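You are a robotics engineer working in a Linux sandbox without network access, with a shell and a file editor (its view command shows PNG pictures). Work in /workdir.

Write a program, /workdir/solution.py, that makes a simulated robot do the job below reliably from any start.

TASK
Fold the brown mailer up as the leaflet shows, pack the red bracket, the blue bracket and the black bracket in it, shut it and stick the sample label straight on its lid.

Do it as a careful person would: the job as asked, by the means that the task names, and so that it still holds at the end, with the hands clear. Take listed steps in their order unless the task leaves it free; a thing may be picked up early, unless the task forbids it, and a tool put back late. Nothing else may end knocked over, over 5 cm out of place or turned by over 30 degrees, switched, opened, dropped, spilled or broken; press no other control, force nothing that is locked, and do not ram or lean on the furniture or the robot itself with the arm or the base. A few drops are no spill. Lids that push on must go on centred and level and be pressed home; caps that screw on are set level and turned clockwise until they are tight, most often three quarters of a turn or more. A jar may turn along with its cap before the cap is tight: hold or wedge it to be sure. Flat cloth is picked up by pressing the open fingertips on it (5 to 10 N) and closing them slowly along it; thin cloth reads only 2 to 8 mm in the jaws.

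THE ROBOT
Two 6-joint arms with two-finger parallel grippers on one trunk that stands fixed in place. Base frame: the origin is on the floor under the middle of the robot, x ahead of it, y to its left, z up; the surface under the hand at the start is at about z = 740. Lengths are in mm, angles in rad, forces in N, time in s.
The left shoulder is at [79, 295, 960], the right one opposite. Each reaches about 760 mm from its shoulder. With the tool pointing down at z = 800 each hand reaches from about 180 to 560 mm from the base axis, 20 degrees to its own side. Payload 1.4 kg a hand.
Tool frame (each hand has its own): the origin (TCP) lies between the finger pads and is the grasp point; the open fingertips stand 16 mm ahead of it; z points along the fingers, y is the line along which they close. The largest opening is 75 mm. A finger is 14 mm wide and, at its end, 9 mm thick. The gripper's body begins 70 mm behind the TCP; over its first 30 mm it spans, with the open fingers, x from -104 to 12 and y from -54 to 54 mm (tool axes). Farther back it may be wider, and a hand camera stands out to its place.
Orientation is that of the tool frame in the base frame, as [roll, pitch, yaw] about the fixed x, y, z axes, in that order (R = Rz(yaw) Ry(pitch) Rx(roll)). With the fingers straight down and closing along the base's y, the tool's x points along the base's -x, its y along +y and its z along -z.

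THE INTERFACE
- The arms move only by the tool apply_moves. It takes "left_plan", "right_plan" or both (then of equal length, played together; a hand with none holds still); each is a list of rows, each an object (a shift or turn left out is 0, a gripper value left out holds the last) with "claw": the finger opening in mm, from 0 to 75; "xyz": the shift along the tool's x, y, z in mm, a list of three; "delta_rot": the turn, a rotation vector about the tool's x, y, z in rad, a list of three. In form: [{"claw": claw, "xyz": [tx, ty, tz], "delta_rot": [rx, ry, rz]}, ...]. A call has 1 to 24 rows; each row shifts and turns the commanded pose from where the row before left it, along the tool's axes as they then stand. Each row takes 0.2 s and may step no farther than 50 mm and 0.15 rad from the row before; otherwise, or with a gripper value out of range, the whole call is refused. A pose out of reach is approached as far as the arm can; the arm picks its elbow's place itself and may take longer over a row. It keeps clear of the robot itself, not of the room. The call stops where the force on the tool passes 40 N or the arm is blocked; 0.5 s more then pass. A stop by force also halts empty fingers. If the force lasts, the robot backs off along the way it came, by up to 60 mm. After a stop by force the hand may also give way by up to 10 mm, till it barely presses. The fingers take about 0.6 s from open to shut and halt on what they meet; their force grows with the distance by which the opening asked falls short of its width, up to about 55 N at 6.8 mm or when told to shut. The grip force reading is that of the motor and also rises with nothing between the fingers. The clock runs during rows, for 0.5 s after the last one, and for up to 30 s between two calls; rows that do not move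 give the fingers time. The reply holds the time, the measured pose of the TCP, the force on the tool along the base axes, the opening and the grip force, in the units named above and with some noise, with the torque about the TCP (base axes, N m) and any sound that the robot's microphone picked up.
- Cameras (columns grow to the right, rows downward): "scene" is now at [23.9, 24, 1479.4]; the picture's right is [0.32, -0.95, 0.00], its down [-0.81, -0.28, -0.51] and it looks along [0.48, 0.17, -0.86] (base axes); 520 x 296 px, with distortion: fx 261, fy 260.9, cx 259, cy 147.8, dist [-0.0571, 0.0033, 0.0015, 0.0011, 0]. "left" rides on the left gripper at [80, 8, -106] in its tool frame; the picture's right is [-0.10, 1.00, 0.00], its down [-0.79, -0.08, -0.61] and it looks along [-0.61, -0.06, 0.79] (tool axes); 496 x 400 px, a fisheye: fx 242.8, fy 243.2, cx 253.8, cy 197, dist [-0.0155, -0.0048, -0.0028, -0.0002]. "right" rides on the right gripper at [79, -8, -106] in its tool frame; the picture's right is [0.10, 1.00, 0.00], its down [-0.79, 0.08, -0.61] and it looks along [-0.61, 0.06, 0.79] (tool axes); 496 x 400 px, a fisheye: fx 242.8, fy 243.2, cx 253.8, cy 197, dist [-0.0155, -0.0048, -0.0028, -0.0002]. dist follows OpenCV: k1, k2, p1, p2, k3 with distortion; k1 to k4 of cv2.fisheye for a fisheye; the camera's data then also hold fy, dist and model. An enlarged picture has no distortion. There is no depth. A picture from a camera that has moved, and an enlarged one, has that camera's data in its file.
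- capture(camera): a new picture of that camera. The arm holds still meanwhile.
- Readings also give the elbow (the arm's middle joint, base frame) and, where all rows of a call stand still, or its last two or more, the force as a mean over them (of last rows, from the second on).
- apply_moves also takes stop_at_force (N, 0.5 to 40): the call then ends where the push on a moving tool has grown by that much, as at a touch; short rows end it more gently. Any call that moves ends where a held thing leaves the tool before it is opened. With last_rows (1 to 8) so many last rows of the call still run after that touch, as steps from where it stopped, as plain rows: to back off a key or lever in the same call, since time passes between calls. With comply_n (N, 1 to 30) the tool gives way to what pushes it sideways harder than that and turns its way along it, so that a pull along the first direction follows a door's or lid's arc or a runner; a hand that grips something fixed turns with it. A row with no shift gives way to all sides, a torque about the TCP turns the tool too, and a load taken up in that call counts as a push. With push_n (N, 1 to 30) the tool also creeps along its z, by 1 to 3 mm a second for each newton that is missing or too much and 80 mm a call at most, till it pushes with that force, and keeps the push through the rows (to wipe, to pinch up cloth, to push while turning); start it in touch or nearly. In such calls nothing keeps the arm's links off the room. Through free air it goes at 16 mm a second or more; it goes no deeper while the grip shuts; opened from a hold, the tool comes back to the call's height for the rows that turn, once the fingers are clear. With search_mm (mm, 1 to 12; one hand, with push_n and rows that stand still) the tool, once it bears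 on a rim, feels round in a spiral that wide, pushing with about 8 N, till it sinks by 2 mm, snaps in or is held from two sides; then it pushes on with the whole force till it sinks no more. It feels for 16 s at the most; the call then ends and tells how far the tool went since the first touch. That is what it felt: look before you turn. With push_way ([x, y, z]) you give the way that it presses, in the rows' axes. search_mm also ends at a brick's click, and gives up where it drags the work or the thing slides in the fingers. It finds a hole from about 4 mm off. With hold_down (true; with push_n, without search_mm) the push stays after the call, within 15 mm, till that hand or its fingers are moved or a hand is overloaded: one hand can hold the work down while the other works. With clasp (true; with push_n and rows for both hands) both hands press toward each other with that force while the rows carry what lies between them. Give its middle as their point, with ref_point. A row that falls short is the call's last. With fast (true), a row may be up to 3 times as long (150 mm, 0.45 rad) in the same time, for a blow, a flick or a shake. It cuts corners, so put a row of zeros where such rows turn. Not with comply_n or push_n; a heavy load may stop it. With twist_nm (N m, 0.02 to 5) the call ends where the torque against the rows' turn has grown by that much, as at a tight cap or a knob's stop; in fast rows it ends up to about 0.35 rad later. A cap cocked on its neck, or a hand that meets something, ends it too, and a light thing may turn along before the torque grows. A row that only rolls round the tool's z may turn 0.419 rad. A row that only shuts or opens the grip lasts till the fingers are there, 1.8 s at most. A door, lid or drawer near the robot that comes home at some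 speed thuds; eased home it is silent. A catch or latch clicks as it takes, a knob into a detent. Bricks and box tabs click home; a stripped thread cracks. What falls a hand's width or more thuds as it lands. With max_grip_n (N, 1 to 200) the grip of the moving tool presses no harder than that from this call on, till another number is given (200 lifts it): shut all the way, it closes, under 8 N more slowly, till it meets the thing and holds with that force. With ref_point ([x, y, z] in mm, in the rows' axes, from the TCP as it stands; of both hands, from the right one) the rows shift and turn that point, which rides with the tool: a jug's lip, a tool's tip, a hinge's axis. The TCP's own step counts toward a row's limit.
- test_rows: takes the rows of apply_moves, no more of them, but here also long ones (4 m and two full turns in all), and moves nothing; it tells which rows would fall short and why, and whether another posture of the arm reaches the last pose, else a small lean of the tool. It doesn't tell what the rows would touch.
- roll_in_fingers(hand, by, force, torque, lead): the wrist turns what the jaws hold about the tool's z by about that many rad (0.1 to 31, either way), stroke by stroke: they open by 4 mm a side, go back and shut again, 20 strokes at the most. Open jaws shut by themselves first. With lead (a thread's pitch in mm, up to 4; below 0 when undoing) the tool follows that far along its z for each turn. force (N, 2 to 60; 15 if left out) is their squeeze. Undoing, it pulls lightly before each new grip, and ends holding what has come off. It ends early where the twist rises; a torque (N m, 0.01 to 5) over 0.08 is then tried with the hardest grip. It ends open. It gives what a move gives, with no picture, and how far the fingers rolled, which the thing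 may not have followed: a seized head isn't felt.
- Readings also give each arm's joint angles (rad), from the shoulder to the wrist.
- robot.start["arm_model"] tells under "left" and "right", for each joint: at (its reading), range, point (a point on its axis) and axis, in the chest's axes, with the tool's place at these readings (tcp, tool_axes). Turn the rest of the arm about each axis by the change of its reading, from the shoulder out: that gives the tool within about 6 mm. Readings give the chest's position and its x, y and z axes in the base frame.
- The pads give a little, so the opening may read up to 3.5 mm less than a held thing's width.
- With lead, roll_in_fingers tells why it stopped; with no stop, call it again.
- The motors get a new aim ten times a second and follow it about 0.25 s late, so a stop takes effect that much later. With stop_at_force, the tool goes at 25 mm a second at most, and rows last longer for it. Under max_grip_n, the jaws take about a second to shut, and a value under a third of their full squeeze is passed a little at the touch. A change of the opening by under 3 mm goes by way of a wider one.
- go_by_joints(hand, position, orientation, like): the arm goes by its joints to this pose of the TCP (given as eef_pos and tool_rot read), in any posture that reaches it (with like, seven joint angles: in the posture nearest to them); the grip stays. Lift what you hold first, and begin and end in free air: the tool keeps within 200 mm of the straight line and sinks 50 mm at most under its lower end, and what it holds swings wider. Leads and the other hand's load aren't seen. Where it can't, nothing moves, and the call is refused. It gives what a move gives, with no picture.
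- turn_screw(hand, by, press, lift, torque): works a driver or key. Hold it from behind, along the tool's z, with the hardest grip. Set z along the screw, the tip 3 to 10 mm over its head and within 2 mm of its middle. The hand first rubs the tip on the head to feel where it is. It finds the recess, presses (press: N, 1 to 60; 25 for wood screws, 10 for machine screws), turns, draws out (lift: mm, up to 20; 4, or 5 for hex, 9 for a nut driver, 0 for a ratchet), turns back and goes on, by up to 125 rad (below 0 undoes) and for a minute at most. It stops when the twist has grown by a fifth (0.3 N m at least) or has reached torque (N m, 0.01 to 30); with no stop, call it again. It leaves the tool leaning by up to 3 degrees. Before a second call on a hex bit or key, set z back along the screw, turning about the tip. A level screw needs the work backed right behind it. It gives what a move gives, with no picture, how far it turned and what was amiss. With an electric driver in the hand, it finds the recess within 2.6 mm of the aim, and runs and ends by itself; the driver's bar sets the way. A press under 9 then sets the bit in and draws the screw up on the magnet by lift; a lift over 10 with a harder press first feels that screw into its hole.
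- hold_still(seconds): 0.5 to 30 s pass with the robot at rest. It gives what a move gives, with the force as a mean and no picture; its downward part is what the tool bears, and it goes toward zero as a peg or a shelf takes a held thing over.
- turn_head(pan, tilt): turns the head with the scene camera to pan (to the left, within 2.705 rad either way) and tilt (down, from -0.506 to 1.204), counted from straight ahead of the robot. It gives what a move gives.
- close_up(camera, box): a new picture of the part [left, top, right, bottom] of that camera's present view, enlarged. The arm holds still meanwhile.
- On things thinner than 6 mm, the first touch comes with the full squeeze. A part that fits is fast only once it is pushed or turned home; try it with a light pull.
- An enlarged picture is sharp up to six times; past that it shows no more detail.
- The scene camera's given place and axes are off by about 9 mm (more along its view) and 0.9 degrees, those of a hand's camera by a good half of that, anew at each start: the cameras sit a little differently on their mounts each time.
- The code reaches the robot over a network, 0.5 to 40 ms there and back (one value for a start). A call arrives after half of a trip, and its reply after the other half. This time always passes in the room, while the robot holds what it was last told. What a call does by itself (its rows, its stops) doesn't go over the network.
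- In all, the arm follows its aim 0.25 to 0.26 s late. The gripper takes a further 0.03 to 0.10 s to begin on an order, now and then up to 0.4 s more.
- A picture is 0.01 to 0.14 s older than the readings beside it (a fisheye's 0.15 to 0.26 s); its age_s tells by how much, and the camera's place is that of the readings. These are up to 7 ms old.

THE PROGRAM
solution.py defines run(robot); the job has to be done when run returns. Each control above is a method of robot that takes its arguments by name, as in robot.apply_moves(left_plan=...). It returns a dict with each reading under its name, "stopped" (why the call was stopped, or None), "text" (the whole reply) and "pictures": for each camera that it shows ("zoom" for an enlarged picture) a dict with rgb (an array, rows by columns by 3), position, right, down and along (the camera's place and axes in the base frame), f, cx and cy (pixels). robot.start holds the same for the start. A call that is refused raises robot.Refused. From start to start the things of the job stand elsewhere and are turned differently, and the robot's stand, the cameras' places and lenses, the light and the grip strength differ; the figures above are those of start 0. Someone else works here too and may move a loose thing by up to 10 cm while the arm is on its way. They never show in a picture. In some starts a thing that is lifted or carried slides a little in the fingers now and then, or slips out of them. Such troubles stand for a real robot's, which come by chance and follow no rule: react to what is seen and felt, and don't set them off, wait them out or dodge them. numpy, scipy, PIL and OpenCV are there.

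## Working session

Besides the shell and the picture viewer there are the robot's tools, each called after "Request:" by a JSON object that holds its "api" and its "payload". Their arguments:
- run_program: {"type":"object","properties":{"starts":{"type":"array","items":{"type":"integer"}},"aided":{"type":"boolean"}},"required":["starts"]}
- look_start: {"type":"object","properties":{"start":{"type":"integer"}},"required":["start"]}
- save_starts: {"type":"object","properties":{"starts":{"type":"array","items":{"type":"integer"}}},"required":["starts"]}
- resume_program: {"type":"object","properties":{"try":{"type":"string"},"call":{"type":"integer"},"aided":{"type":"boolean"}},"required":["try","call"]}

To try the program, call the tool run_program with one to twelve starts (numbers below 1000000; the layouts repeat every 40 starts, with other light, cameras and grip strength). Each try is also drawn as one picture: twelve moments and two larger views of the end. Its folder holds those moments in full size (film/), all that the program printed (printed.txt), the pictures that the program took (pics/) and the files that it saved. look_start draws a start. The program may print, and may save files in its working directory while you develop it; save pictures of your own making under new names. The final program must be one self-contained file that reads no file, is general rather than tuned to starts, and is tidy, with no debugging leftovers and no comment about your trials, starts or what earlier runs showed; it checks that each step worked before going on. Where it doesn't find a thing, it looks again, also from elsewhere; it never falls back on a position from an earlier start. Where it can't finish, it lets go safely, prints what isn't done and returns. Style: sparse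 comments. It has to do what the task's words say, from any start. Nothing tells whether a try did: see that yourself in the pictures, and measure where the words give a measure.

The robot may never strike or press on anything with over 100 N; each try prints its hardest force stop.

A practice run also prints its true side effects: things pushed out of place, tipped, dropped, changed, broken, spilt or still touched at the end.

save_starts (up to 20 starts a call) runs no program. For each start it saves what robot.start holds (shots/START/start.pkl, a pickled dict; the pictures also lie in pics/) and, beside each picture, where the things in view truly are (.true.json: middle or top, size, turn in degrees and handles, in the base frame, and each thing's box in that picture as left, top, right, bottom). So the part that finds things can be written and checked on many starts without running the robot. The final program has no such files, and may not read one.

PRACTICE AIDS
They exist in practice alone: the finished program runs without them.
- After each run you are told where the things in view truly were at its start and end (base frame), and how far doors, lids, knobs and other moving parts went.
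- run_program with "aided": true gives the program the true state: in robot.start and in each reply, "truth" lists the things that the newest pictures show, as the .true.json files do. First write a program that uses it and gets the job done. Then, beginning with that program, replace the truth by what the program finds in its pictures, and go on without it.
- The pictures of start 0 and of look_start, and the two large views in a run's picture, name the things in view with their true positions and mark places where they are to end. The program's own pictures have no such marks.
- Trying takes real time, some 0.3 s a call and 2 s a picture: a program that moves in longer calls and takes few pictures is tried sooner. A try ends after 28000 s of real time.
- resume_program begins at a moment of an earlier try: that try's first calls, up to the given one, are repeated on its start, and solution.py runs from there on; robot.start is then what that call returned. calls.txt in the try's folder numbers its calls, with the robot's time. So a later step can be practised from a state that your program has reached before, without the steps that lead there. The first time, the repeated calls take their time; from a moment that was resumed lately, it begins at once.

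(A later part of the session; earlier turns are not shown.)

View /workdir/runs/003_start6/film.png

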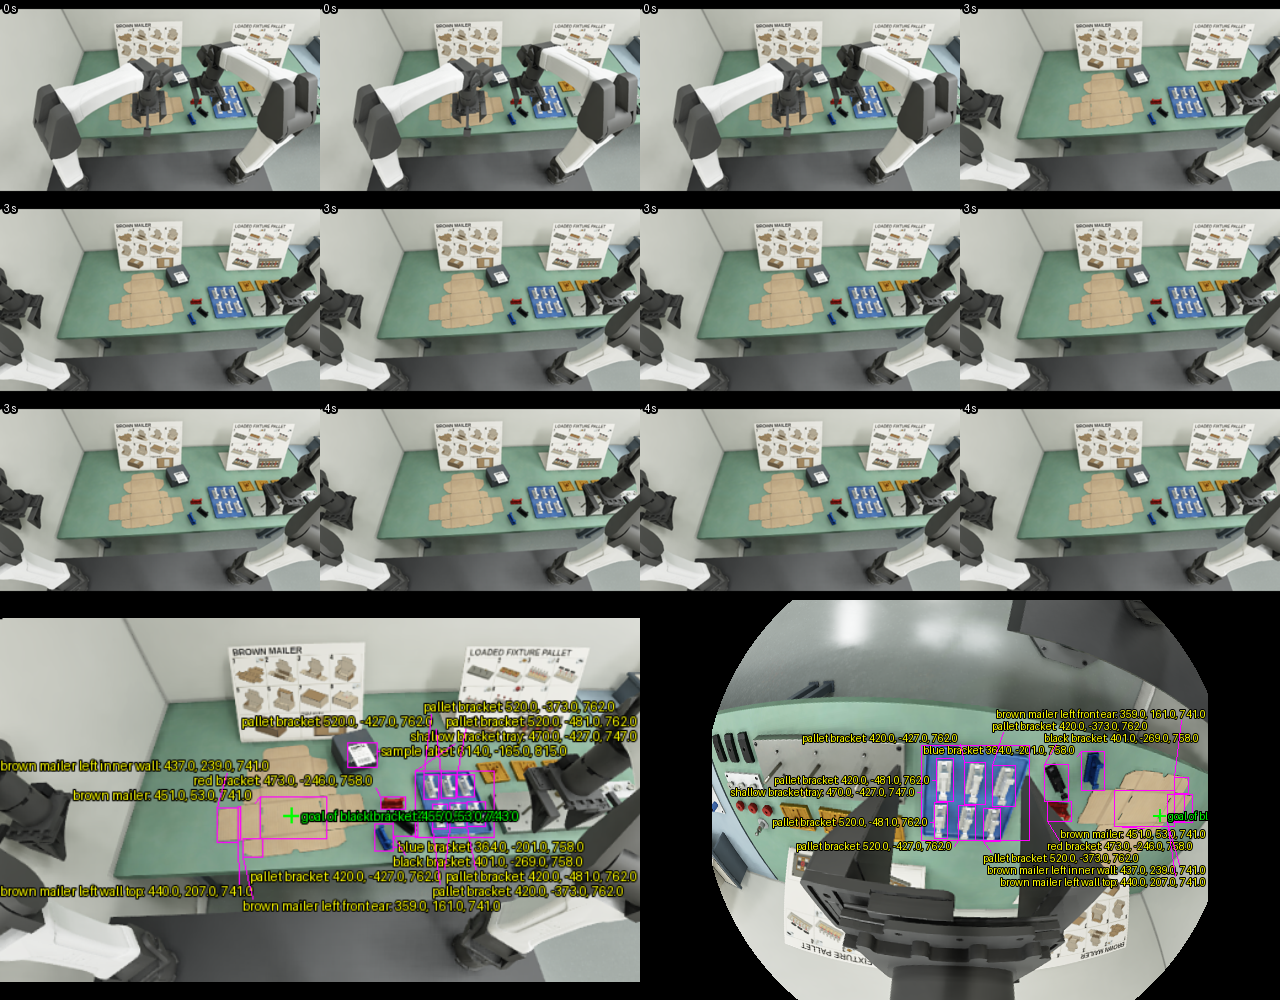

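```bash
cd /workdir; python3 -c "
from PIL import Image
d='runs/003_start6/pics/'
W=Image.new('RGB',(520*2,296*2))
for i,n in enumerate([2,3,4,5]): W.paste(Image.open(d+f'{n:03d}_zoom.png'),((i%2)*520,(i//2)*296))
W.resize((1560,888),Image.LANCZOS).save('tmp/m.png')
W=Image.new('RGB',(520*2,296*2))
for i,n in enumerate([1,9,10,11]): W.paste(Image.open(d+f'{n:03d}_zoom.png'),((i%2)*520,(i//2)*296))
W.resize((1560,888),Image.LANCZOS).save('tmp/m2.png')
"
```

```text
(no output)
```

View /workdir/tmp/m.png

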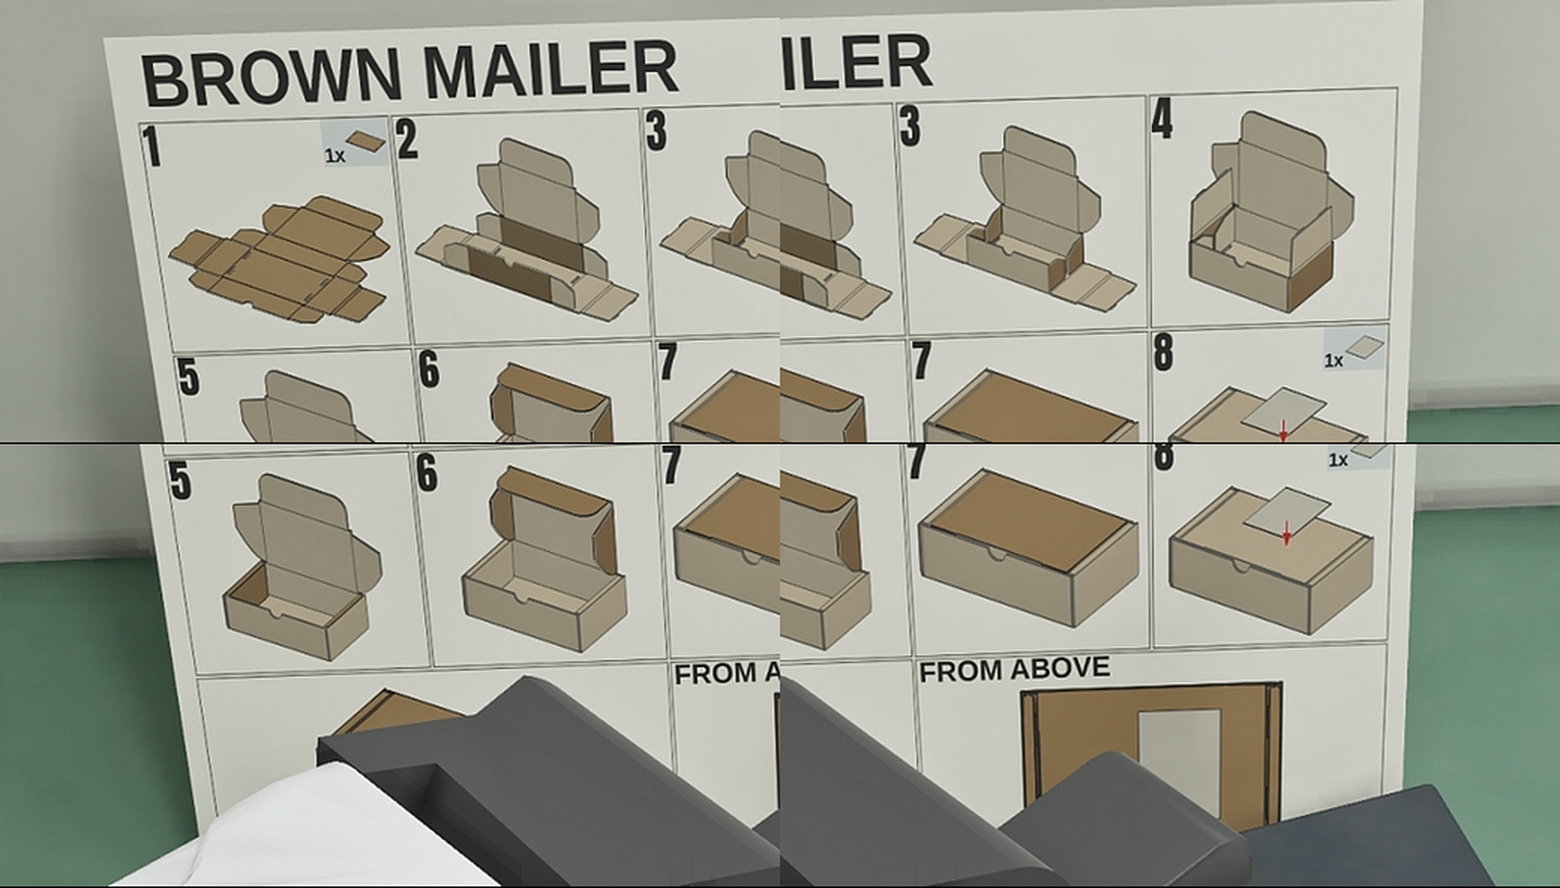

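View /workdir/tmp/m2.png

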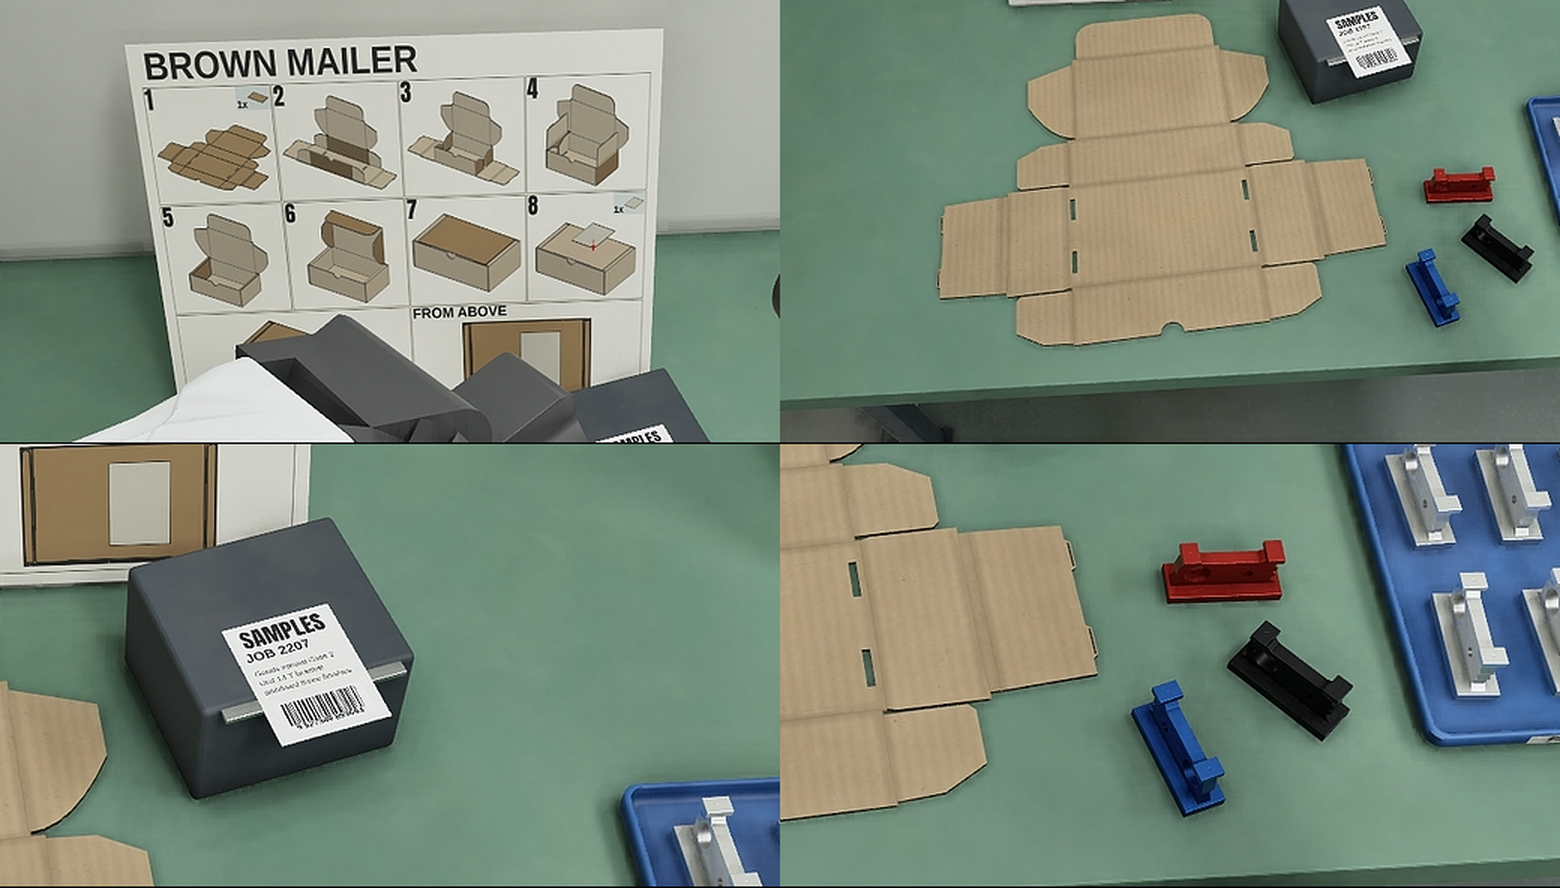

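```bash
cd /workdir; pip list 2>/dev/null | head -40; which gcc g++ cc; python3 --version; cat > tmp/geo.py <<'EOF'
import json,numpy as np,collections
acc=collections.defaultdict(list)
for s in range(40):
    seen={}
    for c in ['scene','left','right']:
        for t in json.load(open(f'shots/{s}/pics/000_{c}.true.json'))['things']:
            seen[t['name']]=t
    m=seen['brown mailer']; a=np.radians(m['yaw']); R=np.array([[np.cos(a),-np.sin(a),0],[np.sin(a),np.cos(a),0],[0,0,1]])
    c=np.array(m['centre']); c[2]=740
    for n,t in seen.items():
        if n.startswith('brown mailer '):
            for k in ['centre','pivot','top']:
                if k in t: acc[n,k].append(R.T@(np.array(t[k])-c))
            if 'handles' in t: acc[n,'handle'].append(R.T@(np.array(t['handles'][0])-c))
            if 'axis' in t: acc[n,'axis'].append(R.T@(np.array(t['axis'])))
            if 'shut_open' in t: acc[n,'so'].append(t['shut_open'])
    if 'label feeder' in seen: print(s,seen['label feeder'],seen.get('sample label'))
for k in sorted(acc): print(k,len(acc[k]),np.mean(acc[k],0).round(1))
EOF
python3 tmp/geo.py
```

```text
Python 3.13.15
17 {'name': 'label feeder', 'centre': [493.0, -179.0, 777.0], 'size': [120.0, 118.0, 75.0], 'yaw': -81.0, 'tilt': 0, 'foot_top_z': [740.0, 815.0], 'box': [193, 147, 283, 237]} {'name': 'sample label', 'centre': [450.0, -186.0, 815.0], 'size': [60.0, 80.0, 0.0], 'yaw': -81.0, 'tilt': 0, 'foot_top_z': [815.0, 816.0], 'box': [206, 152, 261, 208]}
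21 {'name': 'label feeder', 'centre': [560.0, -69.0, 777.0], 'size': [120.0, 118.0, 75.0], 'yaw': -62.0, 'tilt': 0, 'foot_top_z': [740.0, 815.0], 'box': [196, 192, 290, 275]} {'name': 'sample label', 'centre': [522.0, -89.0, 815.0], 'size': [60.0, 80.0, 0.0], 'yaw': -62.0, 'tilt': 0, 'foot_top_z': [815.0, 816.0], 'box': [202, 213, 260, 256]}
23 {'name': 'label feeder', 'centre': [479.0, -159.0, 777.0], 'size': [120.0, 118.0, 75.0], 'yaw': -75.0, 'tilt': 0, 'foot_top_z': [740.0, 815.0], 'box': [244, 145, 327, 234]} {'name': 'sample label', 'centre': [437.0, -170.0, 815.0], 'size': [60.0, 80.0, 0.0], 'yaw': -75.0, 'tilt': 0, 'foot_top_z': [815.0, 816.0], 'box': [260, 152, 309, 206]}
25 {'name': 'label feeder', 'centre': [519.0, -215.0, 777.0], 'size': [120.0, 118.0, 75.0], 'yaw': -85.0, 'tilt': 0, 'foot_top_z': [740.0, 815.0], 'box': [148, 168, 226, 239]} {'name': 'sample label', 'centre': [476.0, -219.0, 815.0], 'size': [60.0, 80.0, 0.0], 'yaw': -85.0, 'tilt': 0, 'foot_top_z': [815.0, 816.0], 'box': [159, 176, 202, 215]}
26 {'name': 'label feeder', 'centre': [502.0, -145.0, 777.0], 'size': [120.0, 118.0, 75.0], 'yaw': -73.0, 'tilt': 0, 'foot_top_z': [740.0, 815.0], 'box': [209, 149, 303, 242]} {'name': 'sample label', 'centre': [461.0, -158.0, 815.0], 'size': [60.0, 80.0, 0.0], 'yaw': -73.0, 'tilt': 0, 'foot_top_z': [815.0, 816.0], 'box': [223, 157, 280, 213]}
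31 {'name': 'label feeder', 'centre': [482.0, -263.0, 777.0], 'size': [120.0, 118.0, 75.0], 'yaw': -82.0, 'tilt': 0, 'foot_top_z': [740.0, 815.0], 'box': [184, 145, 263, 224]} {'name': 'sample label', 'centre': [439.0, -268.0, 815.0], 'size': [60.0, 80.0, 0.0], 'yaw': -82.0, 'tilt': 0, 'foot_top_z': [815.0, 816.0], 'box': [196, 149, 243, 197]}
33 {'name': 'label feeder', 'centre': [465.0, -101.0, 777.0], 'size': [120.0, 118.0, 75.0], 'yaw': -97.0, 'tilt': 0, 'foot_top_z': [740.0, 815.0], 'box': [199, 168, 280, 252]} {'name': 'sample label', 'centre': [423.0, -95.0, 815.0], 'size': [60.0, 80.0, 0.0], 'yaw': -97.0, 'tilt': 0, 'foot_top_z': [815.0, 816.0], 'box': [218, 178, 266, 226]}
39 {'name': 'label feeder', 'centre': [482.0, -133.0, 777.0], 'size': [120.0, 118.0, 75.0], 'yaw': -70.0, 'tilt': 0, 'foot_top_z': [740.0, 815.0], 'box': [254, 154, 333, 241]} {'name': 'sample label', 'centre': [441.0, -147.0, 815.0], 'size': [60.0, 80.0, 0.0], 'yaw': -70.0, 'tilt': 0, 'foot_top_z': [815.0, 816.0], 'box': [271, 165, 315, 214]}
('brown mailer back wall', 'axis') 27 [ 1. -0.  0.]
('brown mailer back wall', 'centre') 27 [ 0.1 85.7  1. ]
('brown mailer back wall', 'pivot') 27 [-0.  56.7  1. ]
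('brown mailer back wall', 'so') 27 [90.  0.]
('brown mailer front wall', 'axis') 35 [-1.  0.  0.]
('brown mailer front wall', 'centre') 35 [ -0.1 -85.2   1. ]
('brown mailer front wall', 'pivot') 35 [ -0.1 -56.5   1. ]
('brown mailer front wall', 'so') 35 [90.  0.]
('brown mailer inside', 'top') 40 [0. 4. 3.]
('brown mailer left back ear', 'axis') 13 [0. 1. 0.]
('brown mailer left back ear', 'centre') 13 [-114.7   84.3    1. ]
('brown mailer left back ear', 'handle') 13 [-134.3   80.4    1. ]
('brown mailer left back ear', 'pivot') 13 [-90.   86.4   1. ]
('brown mailer left back ear', 'so') 13 [90.  0.]
('brown mailer left front ear', 'axis') 31 [0. 1. 0.]
('brown mailer left front ear', 'centre') 31 [-114.9  -84.1    1. ]
('brown mailer left front ear', 'handle') 31 [-134.5  -80.1    1. ]
('brown mailer left front ear', 'pivot') 31 [-90.  -86.1   1. ]
('brown mailer left front ear', 'so') 31 [90.  0.]
('brown mailer left inner wall', 'axis') 12 [0. 1. 0.]
('brown mailer left inner wall', 'centre') 12 [-186.7    0.3    1. ]
('brown mailer left inner wall', 'handle') 12 [-207.5    0.4    1. ]
('brown mailer left inner wall', 'pivot') 12 [-158.3    0.4    1. ]
('brown mailer left inner wall', 'so') 12 [90.  0.]
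('brown mailer left lid wing', 'axis') 7 [0. 1. 0.]
('brown mailer left lid wing', 'centre') 7 [-103.3  170.6    1. ]
('brown mailer left lid wing', 'handle') 7 [-122.9  182.2    1. ]
('brown mailer left lid wing', 'pivot') 7 [-82.2 167.8   1. ]
('brown mailer left lid wing', 'so') 7 [90.  0.]
('brown mailer left outer wall', 'axis') 22 [0. 1. 0.]
('brown mailer left outer wall', 'centre') 22 [-1.226e+02  1.000e-01  1.000e+00]
('brown mailer left outer wall', 'pivot') 22 [-93.5   0.    1. ]
('brown mailer left outer wall', 'so') 22 [90.  0.]
('brown mailer left wall top', 'axis') 15 [0. 1. 0.]
('brown mailer left wall top', 'centre') 15 [-1.551e+02  1.000e-01  1.000e+00]
('brown mailer left wall top', 'pivot') 15 [-1.515e+02  1.000e-01  1.000e+00]
('brown mailer left wall top', 'so') 15 [90.  0.]
('brown mailer lid', 'axis') 6 [ 1. -0.  0.]
('brown mailer lid', 'centre') 6 [  0.4 169.3   1. ]
('brown mailer lid', 'pivot') 6 [  0.2 114.4   1. ]
('brown mailer lid', 'so') 6 [90.  0.]
('brown mailer right back ear', 'axis') 16 [ 0. -1.  0.]
('brown mailer right back ear', 'centre') 16 [114.8  84.    1. ]
('brown mailer right back ear', 'handle') 16 [134.2  80.2   1. ]
('brown mailer right back ear', 'pivot') 16 [89.9 86.2  1. ]
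('brown mailer right back ear', 'so') 16 [90.  0.]
('brown mailer right front ear', 'axis') 31 [-0. -1.  0.]
('brown mailer right front ear', 'centre') 31 [114.8 -84.2   1. ]
('brown mailer right front ear', 'handle') 31 [134.3 -80.4   1. ]
('brown mailer right front ear', 'pivot') 31 [ 89.8 -86.3   1. ]
('brown mailer right front ear', 'so') 31 [90.  0.]
('brown mailer right inner wall', 'axis') 25 [ 0. -1.  0.]
('brown mailer right inner wall', 'centre') 25 [1.867e+02 1.000e-01 1.000e+00]
('brown mailer right inner wall', 'handle') 25 [2.074e+02 1.000e-01 1.000e+00]
('brown mailer right inner wall', 'pivot') 25 [1.581e+02 1.000e-01 1.000e+00]
('brown mailer right inner wall', 'so') 25 [90.  0.]
('brown mailer right lid wing', 'axis') 5 [-0. -1.  0.]
('brown mailer right lid wing', 'centre') 5 [104.3 170.    1. ]
('brown mailer right lid wing', 'handle') 5 [123.9 181.7   1. ]
('brown mailer right lid wing', 'pivot') 5 [ 82.9 167.6   1. ]
('brown mailer right lid wing', 'so') 5 [90.  0.]
('brown mailer right outer wall', 'axis') 29 [-0. -1.  0.]
('brown mailer right outer wall', 'centre') 29 [1.224e+02 1.000e-01 1.000e+00]
('brown mailer right outer wall', 'pivot') 29 [93.3  0.1  1. ]
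('brown mailer right outer wall', 'so') 29 [90.  0.]
('brown mailer right wall top', 'axis') 26 [ 0. -1.  0.]
('brown mailer right wall top', 'centre') 26 [1.548e+02 1.000e-01 1.000e+00]
('brown mailer right wall top', 'pivot') 26 [151.3  -0.    1. ]
('brown mailer right wall top', 'so') 26 [90.  0.]which: no gcc in (/usr/local/sbin:/usr/local/bin:/usr/sbin:/usr/bin:/sbin:/bin)
which: no g++ in (/usr/local/sbin:/usr/local/bin:/usr/sbin:/usr/bin:/sbin:/bin)
which: no cc in (/usr/local/sbin:/usr/local/bin:/usr/sbin:/usr/bin:/sbin:/bin)
```

```bash
mkdir -p /workdir/src; cd /workdir
cat > solution.py <<'EOF'
import numpy as np, pickle
from scipy.spatial.transform import Rotation as Rot
LOG=[]
def keep(tag,r):
    LOG.append((tag,{k:v for k,v in r.items()}))
    if 'clock' in r:
        print(tag, r['clock'], r['left_eef_pos'], r['left_tool_rot'], r['left_wrist_force'], r['left_width'], r['stopped'], [k for k in r if 'leant' in k])
    return r
def pose(r,h):
    return np.array(r[h+'_eef_pos']), Rot.from_euler('xyz',r[h+'_tool_rot']).as_matrix()
def run(robot):
    keep('start',robot.start)
    for i in range(3): r=keep('zero',robot.apply_moves(left_plan=[{}]))
    r=keep('x+',robot.apply_moves(left_plan=[{'xyz':[20,0,0]}]))
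    for i in range(3): r=keep('zero',robot.apply_moves(left_plan=[{}]))
    r=keep('x-',robot.apply_moves(left_plan=[{'xyz':[-20,0,0]}]))
    for i in range(2): r=keep('zero',robot.apply_moves(left_plan=[{}]))
    for i in range(8): r=keep('z+1',robot.apply_moves(left_plan=[{'xyz':[0,0,1]}]))
    for i in range(8): r=keep('z-1',robot.apply_moves(left_plan=[{'xyz':[0,0,-1]}]))
    for i in range(6): r=keep('y+1',robot.apply_moves(left_plan=[{'xyz':[0,1,0]}]))
    for i in range(6): r=keep('y-1',robot.apply_moves(left_plan=[{'xyz':[0,-1,0]}]))
    r=keep('hold',robot.hold_still(seconds=2))
    print(robot.test_rows(left_plan=[{'xyz':[-400,0,0]}])['text'])
    r=keep('go',robot.go_by_joints(hand='left', position=[330,380,980], orientation=[3.14159,0,3.14159]))
    r=keep('go',robot.go_by_joints(hand='right', position=[330,-380,980], orientation=[3.14159,0,3.14159]))
    r=keep('scene',robot.capture(camera='scene'))
    for b in [[160,100,320,220],[170,100,257,149],[225,100,312,149],[170,135,257,184],[225,135,312,184],[170,165,257,214],[225,165,312,214]]:
        keep('zoom',robot.close_up(camera='scene',box=b))
    rng=np.random.default_rng(0)
    D=np.diag([-1.,1,-1])
    for i in range(14):
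        p=[400+rng.uniform(-40,40),80+rng.uniform(-40,80),900+rng.uniform(-40,40)]
        R=Rot.from_rotvec(rng.uniform(-.4,.4,3)*[1,1,0]).as_matrix()@Rot.from_rotvec([0,0,rng.uniform(-1.2,.6)]).as_matrix()@D
        try:
            r=keep('go',robot.go_by_joints(hand='left', position=p, orientation=list(Rot.from_matrix(R).as_euler('xyz'))))
        except robot.Refused as e:
            print('refused',e); continue
        r=keep('hold',robot.hold_still(seconds=.5))
        keep('cap',robot.capture(camera='left'))
    pickle.dump(LOG,open('log.pkl','wb'))
EOF
```

```text
(no output)
```

Request:
{"api": "run_program", "payload": {"starts": [6]}}

```text
start 6: the program ran to its end; ended at 57 s after 88 calls; force stops 0; side effects: none; picture: runs/004_start6/film.png
truly, at the start (base frame, mm): brown mailer middle [451.0, 53.0, 741.0], turned -86.0 degrees; red bracket middle [473.0, -246.0, 758.0], turned -1.0 degrees; brown mailer inside top [455.0, 53.0, 743.0], turned -86.0 degrees; blue bracket middle [364.0, -201.0, 758.0], turned 106.0 degrees; black bracket middle [401.0, -269.0, 758.0], turned -48.0 degrees; sample label middle [614.0, -165.0, 815.0], turned -74.0 degrees; brown mailer front wall middle [367.0, 46.0, 741.0], turned to 0.0 degrees (shut 90.0, open 0.0); brown mailer right front ear middle [376.0, -68.0, 741.0], turned to -0.0 degrees (shut 90.0, open 0.0); brown mailer right inner wall middle [466.0, -134.0, 741.0], turned to 0.0 degrees (shut 90.0, open 0.0); brown mailer left front ear middle [359.0, 161.0, 741.0], turned to -0.0 degrees (shut 90.0, open 0.0); pallet bracket middle [420.0, -373.0, 762.0], turned -93.0 degrees; brown mailer right wall top middle [463.0, -102.0, 741.0], turned to 0.0 degrees (shut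 90.0, open 0.0); brown mailer right outer wall middle [461.0, -70.0, 741.0], turned to -0.0 degrees (shut 90.0, open 0.0); pallet bracket middle [420.0, -427.0, 762.0], turned -90.0 degrees; brown mailer left outer wall middle [442.0, 175.0, 741.0], turned to -0.0 degrees (shut 90.0, open 0.0); pallet bracket middle [520.0, -373.0, 762.0], turned -88.0 degrees
truly, at the end (base frame, mm): brown mailer middle [451.0, 53.0, 741.0], turned -86.0 degrees; red bracket middle [473.0, -246.0, 758.0], turned -1.0 degrees; brown mailer inside top [455.0, 53.0, 743.0], turned -86.0 degrees; blue bracket middle [364.0, -201.0, 758.0], turned 106.0 degrees; black bracket middle [401.0, -269.0, 758.0], turned -48.0 degrees; sample label middle [614.0, -165.0, 815.0], turned -74.0 degrees; brown mailer left front ear middle [359.0, 161.0, 741.0], turned to -0.0 degrees (shut 90.0, open 0.0); brown mailer left outer wall middle [442.0, 175.0, 741.0], turned to -0.0 degrees (shut 90.0, open 0.0); brown mailer front wall middle [367.0, 46.0, 741.0], turned to 0.0 degrees (shut 90.0, open 0.0); brown mailer left wall top middle [440.0, 207.0, 741.0], turned to 0.0 degrees (shut 90.0, open 0.0); brown mailer left inner wall middle [437.0, 239.0, 741.0], turned to 0.0 degrees (shut 90.0, open 0.0); brown mailer left back ear middle [527.0, 173.0, 741.0], turned to 0.0 degrees (shut 90.0, open 0.0); brown mailer back wall middle [537.0, 59.0, 741.0], turned to -0.0 degrees (shut 90.0, open 0.0); pallet bracket middle [420.0, -373.0, 762.0], turned -93.0 degrees; pallet bracket middle [420.0, -427.0, 762.0], turned -90.0 degrees; pallet bracket middle [420.0, -481.0, 762.0], turned -87.0 degrees
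truly, parts that move: brown mailer front wall turns from 90 (shut) to 0 (open) degrees: 0 at the start, 0 to 0 on the way, 0 at the end; brown mailer right front ear turns from 90 (shut) to 0 (open) degrees: -0 at the start, -0 to -0 on the way, -0 at the end; brown mailer right inner wall turns from 90 (shut) to 0 (open) degrees: 0 at the start, 0 to 0 on the way, 0 at the end; brown mailer left front ear turns from 90 (shut) to 0 (open) degrees: -0 at the start, -0 to -0 on the way, -0 at the end; brown mailer right wall top turns from 90 (shut) to 0 (open) degrees: 0 at the start, 0 to 0 on the way, 0 at the end; brown mailer right outer wall turns from 90 (shut) to 0 (open) degrees: -0 at the start, -0 to -0 on the way, -0 at the end; brown mailer left outer wall turns from 90 (shut) to 0 (open) degrees: -0 at the start, -0 to -0 on the way, -0 at the end; brown mailer left inner wall turns from 90 (shut) to 0 (open) degrees: 0 at the start, 0 to 0 on the way, 0 at the end
.4, 24.8, 957.1] [-3.136, 0.014, 3.138] [-0.7, 1.9, -0.4] 75.2 None []
left hand would fall short: row 1 (row 1: joint 4 at its end (1 is at the shoulder); short by 290.0 mm and 0.0 rad; no clear posture reaches the last pose from here)
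go 31.1 [334.3, 382.5, 978.3] [3.131, 0.007, -3.14] [0.0, -0.6, -1.1] 75.2 None []
go 32.1 [332.8, 381.5, 978.7] [3.131, 0.0, -3.14] [1.8, 0.4, 0.3] 75.2 None []
go 33.4 [408.3, 69.0, 862.9] [-2.728, -0.204, 2.979] [-14.2, 3.6, -0.9] 75.2 None []
hold 34.4 [410.6, 69.6, 864.4] [-2.726, -0.197, 2.983] [-3.0, -0.5, 0.6] 75.2 None []
go 35.5 [419.1, 103.9, 933.9] [2.673, -0.056, 2.018] [4.0, -4.2, -0.7] 75.2 None []
hold 36.5 [418.9, 103.6, 933.6] [2.676, -0.056, 2.016] [1.2, -1.7, 0.1] 75.2 None []
go 37.4 [417.5, 61.7, 930.4] [2.974, 0.038, 1.992] [-7.6, 5.9, -3.3] 75.2 None []
hold 38.4 [418.4, 60.9, 931.2] [2.972, 0.038, 1.99] [-2.7, 2.4, -0.8] 75.2 None []
go 39.7 [369.6, 120.6, 910.2] [3.107, 0.128, -2.58] [5.1, -3.6, 0.1] 75.2 None []
hold 40.7 [369.5, 120.8, 910.0] [3.105, 0.127, -2.581] [1.7, -0.5, 0.1] 75.2 None []
go 41.7 [414.6, 119.0, 913.5] [-3.131, 0.3, 2.89] [7.0, -4.6, 0.7] 75.2 None []
hold 42.7 [414.6, 119.0, 913.2] [-3.133, 0.298, 2.892] [2.4, -1.5, 1.1] 75.2 None []
go 43.8 [385.0, 97.8, 932.5] [2.798, -0.105, 2.543] [-9.2, 8.9, -2.0] 75.2 None []
hold 44.8 [385.1, 97.7, 932.6] [2.798, -0.103, 2.543] [-2.0, 3.1, -0.5] 75.2 None []
go 45.7 [407.7, 79.9, 893.5] [2.796, -0.154, 2.123] [6.7, -5.8, 1.1] 75.2 None []
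hold 46.7 [407.4, 80.2, 893.3] [2.798, -0.157, 2.122] [1.2, -0.5, 1.0] 75.2 None []
go 47.7 [426.6, 133.4, 877.1] [2.683, -0.03, 2.218] [4.4, -4.7, 1.1] 75.2 None []
hold 48.7 [426.5, 133.4, 876.8] [2.683, -0.03, 2.218] [1.8, -2.3, 0.3] 75.2 None []
go 49.7 [395.6, 135.0, 877.2] [-3.019, 0.337, 2.13] [2.9, -0.6, -3.1] 75.2 None []
hold 50.7 [395.6, 135.5, 876.8] [-3.019, 0.336, 2.131] [2.1, -1.0, 0.1] 75.2 None []
refused it found no way there; nothing moved
go 51.8 [410.5, 151.7, 896.7] [2.784, -0.028, 3.063] [-8.3, 5.9, -0.6] 75.2 None []
hold 52.9 [410.5, 151.4, 896.8] [2.786, -0.028, 3.061] [-3.8, 2.4, -1.7] 75.2 None []
go 53.6 [438.2, 155.1, 896.6] [2.934, 0.038, -2.936] [-3.8, 1.8, -1.6] 75.2 None []
hold 54.7 [438.4, 155.7, 896.6] [2.93, 0.04, -2.937] [-1.4, 0.5, -0.6] 75.2 None []
go 55.7 [393.5, 127.5, 914.8] [2.962, 0.424, -2.718] [7.3, -7.7, 1.3] 75.2 None []
hold 56.7 [393.4, 127.0, 914.6] [2.962, 0.422, -2.721] [2.3, -2.5, 1.8] 75.2 None []
refused it found no way there; nothing moved
```

```bash
cd /workdir; ls runs/004_start6; head -45 runs/004_start6/printed.txt;  python3 -c "
from PIL import Image
import glob
fs=sorted(glob.glob('runs/004_start6/pics/*_left.png'))
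W=Image.new('RGB',(496*4,400*3))
for i,f in enumerate(fs[:12]): W.paste(Image.open(f),((i%4)*496,(i//4)*400))
W.save('tmp/m.png')
"
```

```text
calls.txt
film
film.png
log.pkl
pics
printed.txt
solution.py
start 0.0 [273.6, 24.3, 955.7] [-3.14, 0.011, 3.138] [-0.1, 0.6, 0.1] 75.2 None []
zero 0.8 [273.6, 24.4, 955.7] [-3.14, 0.011, 3.138] [-0.1, 0.1, 0.0] 75.2 None []
zero 1.5 [273.6, 24.4, 955.7] [-3.14, 0.011, 3.138] [-0.4, -0.1, -0.2] 75.2 None []
zero 2.2 [273.6, 24.4, 955.7] [-3.14, 0.011, 3.138] [-0.5, 0.6, -0.9] 75.2 None []
x+ 2.9 [253.5, 25.3, 954.5] [3.136, 0.003, 3.136] [3.6, -2.0, 1.5] 75.2 None []
zero 3.6 [253.5, 25.4, 954.4] [3.136, 0.003, 3.136] [1.9, -2.5, 1.1] 75.2 None []
zero 4.3 [253.5, 25.4, 954.4] [3.136, 0.003, 3.136] [0.6, -1.6, 0.8] 75.2 None []
zero 5.0 [253.5, 25.4, 954.4] [3.136, 0.003, 3.136] [1.6, -1.4, -0.2] 75.2 None []
x- 5.8 [272.3, 23.4, 957.2] [-3.136, 0.014, 3.14] [-5.6, 4.9, -3.1] 75.2 None []
zero 6.5 [272.5, 23.0, 957.2] [-3.135, 0.016, 3.14] [-1.8, 2.1, -0.8] 75.2 None []
zero 7.2 [272.5, 23.0, 957.2] [-3.135, 0.016, 3.14] [-1.1, 1.3, -0.8] 75.2 None []
z+1 7.9 [273.1, 22.9, 957.3] [-3.133, 0.018, 3.14] [3.0, -5.5, 3.0] 75.2 None []
z+1 8.6 [272.7, 22.9, 956.2] [-3.136, 0.014, 3.138] [0.4, -0.5, 0.5] 75.2 None []
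z+1 9.3 [272.7, 23.1, 955.3] [-3.138, 0.012, 3.138] [2.6, -3.5, 2.7] 75.2 None []
z+1 10.1 [273.0, 23.5, 954.3] [-3.138, 0.012, 3.138] [0.6, -0.8, 0.8] 75.2 None []
z+1 10.8 [272.9, 23.8, 953.6] [-3.138, 0.012, 3.138] [1.7, -3.0, 1.7] 75.2 None []
z+1 11.5 [273.0, 24.1, 952.8] [-3.14, 0.011, 3.138] [-0.1, -1.0, 0.8] 75.2 None []
z+1 12.2 [272.5, 23.8, 951.4] [-3.14, 0.011, 3.138] [0.2, -0.4, 0.7] 75.2 None []
z+1 12.9 [272.8, 23.8, 951.0] [-3.138, 0.012, 3.138] [-1.1, -0.4, 0.5] 75.2 None []
z-1 13.6 [272.8, 23.8, 951.0] [-3.138, 0.012, 3.138] [0.1, -0.7, 1.4] 75.2 None []
z-1 14.3 [272.5, 23.7, 951.1] [-3.138, 0.012, 3.136] [-0.7, 0.6, -0.2] 75.2 None []
z-1 15.1 [273.0, 24.2, 951.2] [-3.14, 0.011, 3.138] [-1.3, 1.3, -0.5] 75.2 None []
z-1 15.8 [272.6, 24.1, 951.5] [-3.14, 0.011, 3.136] [-2.2, 0.0, -0.9] 75.2 None []
z-1 16.5 [273.1, 24.4, 951.4] [-3.14, 0.011, 3.138] [-1.6, 0.1, -0.5] 75.2 None []
z-1 17.2 [273.3, 24.3, 952.9] [-3.14, 0.011, 3.138] [-6.1, 5.8, -3.7] 75.2 None []
z-1 17.9 [272.7, 23.8, 954.4] [-3.14, 0.012, 3.136] [-3.4, 4.3, -2.6] 75.2 None []
z-1 18.6 [273.2, 24.0, 954.4] [-3.138, 0.012, 3.138] [-1.3, 1.1, -1.6] 75.2 None []
y+1 19.3 [273.2, 24.2, 955.2] [-3.14, 0.011, 3.138] [-1.1, 1.4, -2.1] 75.2 None []
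y+1 20.1 [273.6, 24.8, 955.3] [-3.14, 0.011, 3.138] [-0.2, -0.7, -0.4] 75.2 None []
y+1 20.8 [273.8, 25.5, 955.0] [-3.14, 0.011, 3.138] [5.9, -7.5, 3.2] 75.2 None []
y+1 21.5 [274.1, 26.8, 954.2] [3.142, 0.009, 3.14] [1.5, -1.5, -0.4] 75.2 None []
y+1 22.2 [273.2, 28.0, 954.7] [3.142, 0.009, 3.14] [4.6, -6.3, 2.3] 75.2 None []
y+1 22.9 [273.0, 29.9, 954.3] [3.138, 0.007, 3.14] [4.8, -6.6, 2.8] 75.2 None []
y-1 23.6 [272.5, 29.6, 954.1] [3.138, 0.005, 3.138] [1.9, -0.9, 0.5] 75.2 None []
y-1 24.3 [272.8, 29.0, 954.6] [3.138, 0.007, 3.138] [-0.5, 0.6, -1.7] 75.2 None []
y-1 25.1 [273.7, 27.5, 956.6] [-3.139, 0.011, 3.138] [-1.7, 1.9, -0.4] 75.2 None []
y-1 25.8 [272.9, 26.6, 956.4] [-3.139, 0.012, 3.136] [-2.0, 3.1, -1.7] 75.2 None []
y-1 26.5 [273.3, 25.7, 956.7] [-3.139, 0.011, 3.138] [-5.7, 7.8, -3.2] 75.2 None []
y-1 27.2 [274.1, 24.9, 957.0] [-3.138, 0.012, 3.138] [-3.0, 5.2, -3.9] 75.2 None []
hold 29.7 [274.4, 24.8, 957.1] [-3.136, 0.014, 3.138] [-0.7, 1.9, -0.4] 75.2 None []
left hand would fall short: row 1 (row 1: joint 4 at its end (1 is at the shoulder); short by 290.0 mm and 0.0 rad; no clear posture reaches the last pose from here)
go 31.1 [334.3, 382.5, 978.3] [3.131, 0.007, -3.14] [0.0, -0.6, -1.1] 75.2 None []
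go 32.1 [332.8, 381.5, 978.7] [3.131, 0.0, -3.14] [1.8, 0.4, 0.3] 75.2 None []
go 33.4 [408.3, 69.0, 862.9] [-2.728, -0.204, 2.979] [-14.2, 3.6, -0.9] 75.2 None []
hold 34.4 [410.6, 69.6, 864.4] [-2.726, -0.197, 2.983] [-3.0, -0.5, 0.6] 75.2 None []
```

View /workdir/tmp/m.png

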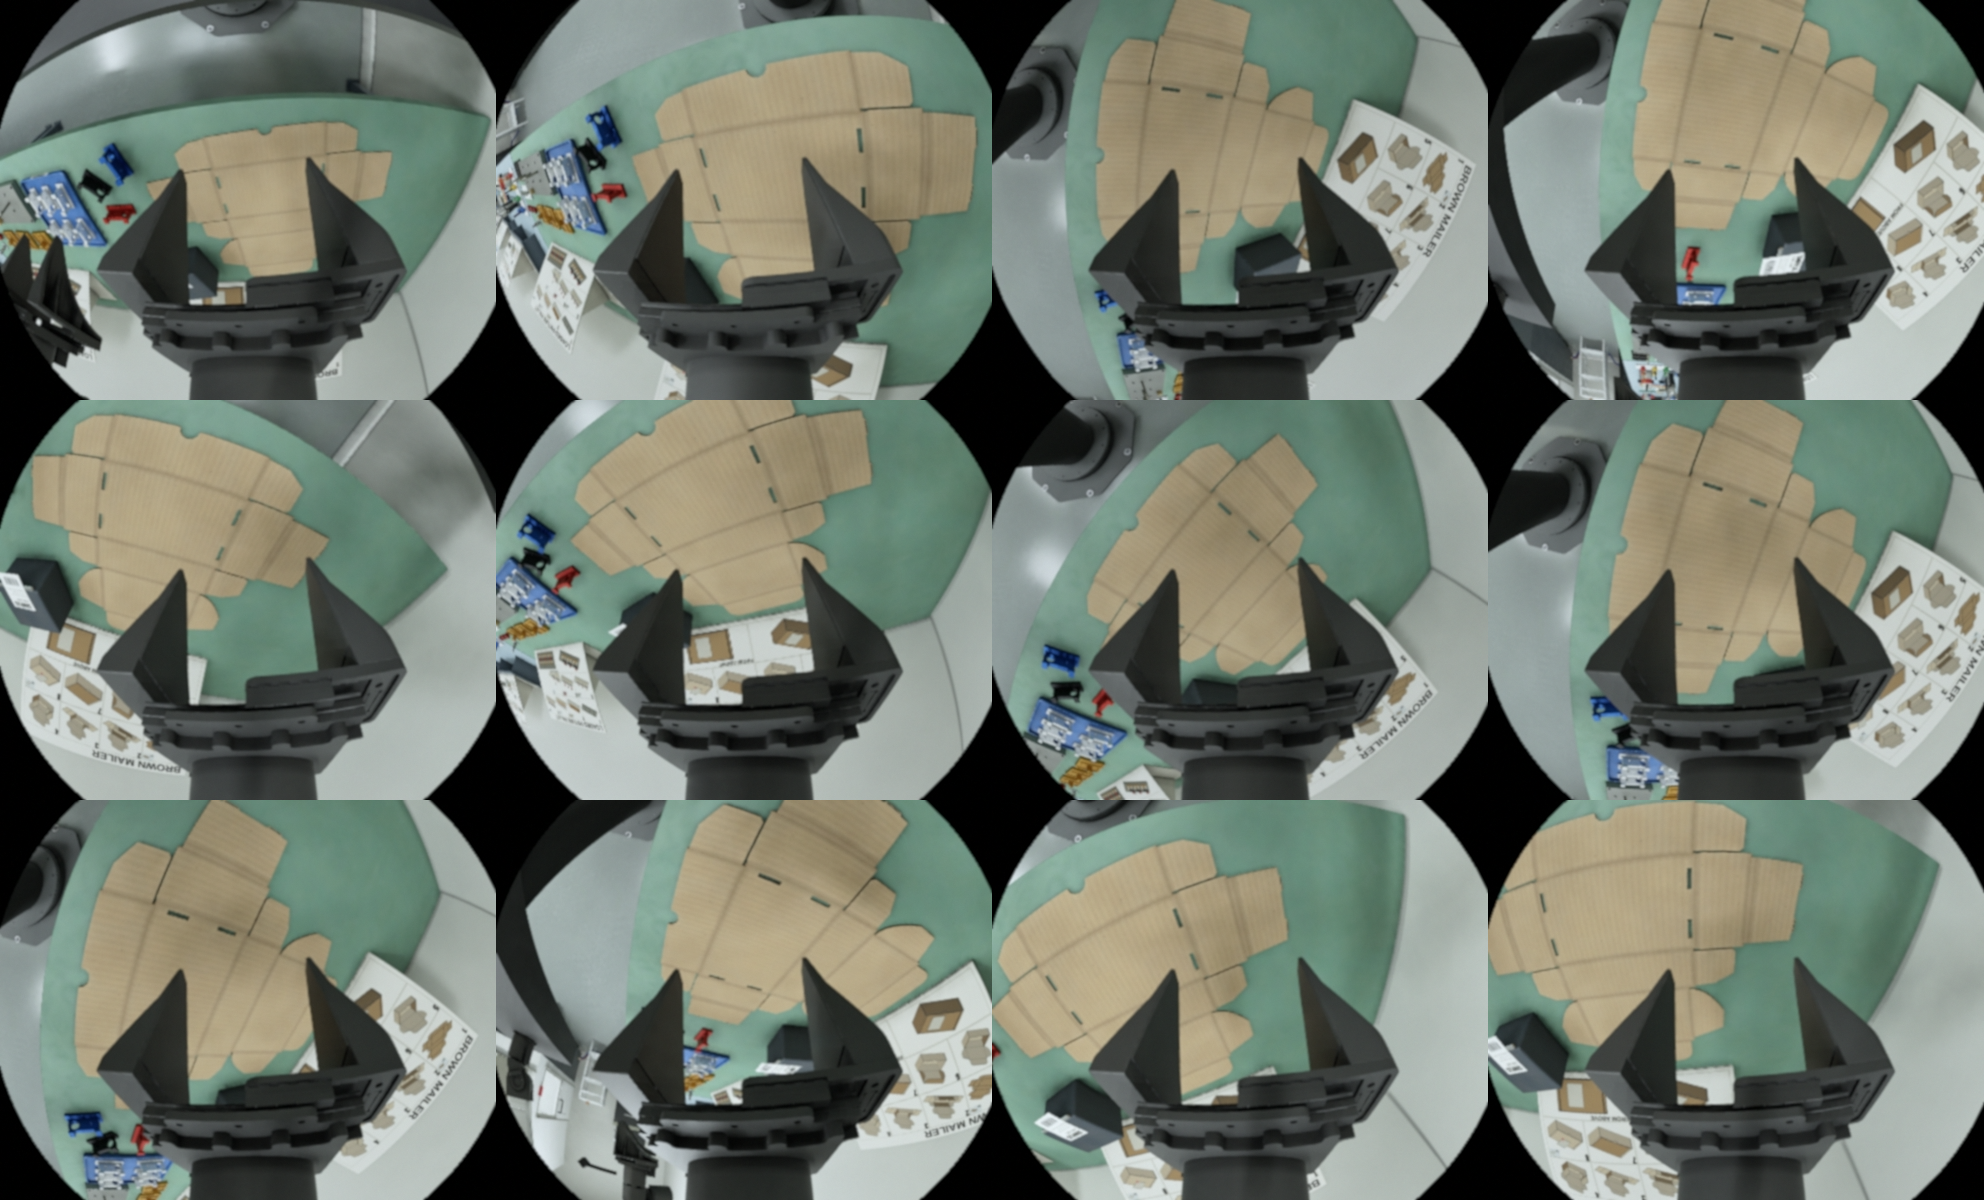

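```bash
cd /workdir; cat > tmp/rect.py <<'EOF'
import pickle,numpy as np,cv2
L=pickle.load(open('runs/004_start6/log.pkl','rb'))
Z=[r['pictures']['zoom'] for t,r in L if t=='zoom']
def proj(p,P):
    d=P-p['position']; x=d@p['right']; y=d@p['down']; z=d@p['along']
    return np.stack([p['cx']+p['f']*x/z,p['cy']+p['f']*y/z],-1)
a=np.radians(-86); R=np.array([[np.cos(a),-np.sin(a),0],[np.sin(a),np.cos(a),0],[0,0,1]]); c=np.array([451,53,743.])
S=3
xs=np.arange(-240,240,1/S); ys=np.arange(300,-140,-1/S)
X,Y=np.meshgrid(xs,ys); P=np.stack([X,Y,0*X],-1)@R.T+c
acc=np.zeros(X.shape+(3,)); w=np.zeros(X.shape)
for i,p in enumerate(Z):
    uv=proj(p,P).astype(np.float32)
    im=cv2.remap(p['rgb'],uv[...,0],uv[...,1],cv2.INTER_CUBIC)
    m=(uv[...,0]>1)&(uv[...,0]<518)&(uv[...,1]>1)&(uv[...,1]<293)
    k=m*(0.01 if i==0 else 1)
    acc+=im*k[...,None]; w+=k
    print(p['f'],p['rgb'].shape)
im=(acc/np.maximum(w,1e-6)[...,None]).astype(np.uint8)
cv2.imwrite('tmp/rect.png',im[...,::-1])
EOF
python3 tmp/rect.py
```

```text
586.8 (295, 520, 3)
1426.4 (295, 520, 3)
1438.1 (295, 520, 3)
1429.3 (295, 520, 3)
1441.1 (295, 520, 3)
1424.9 (295, 520, 3)
1438.1 (295, 520, 3)
```

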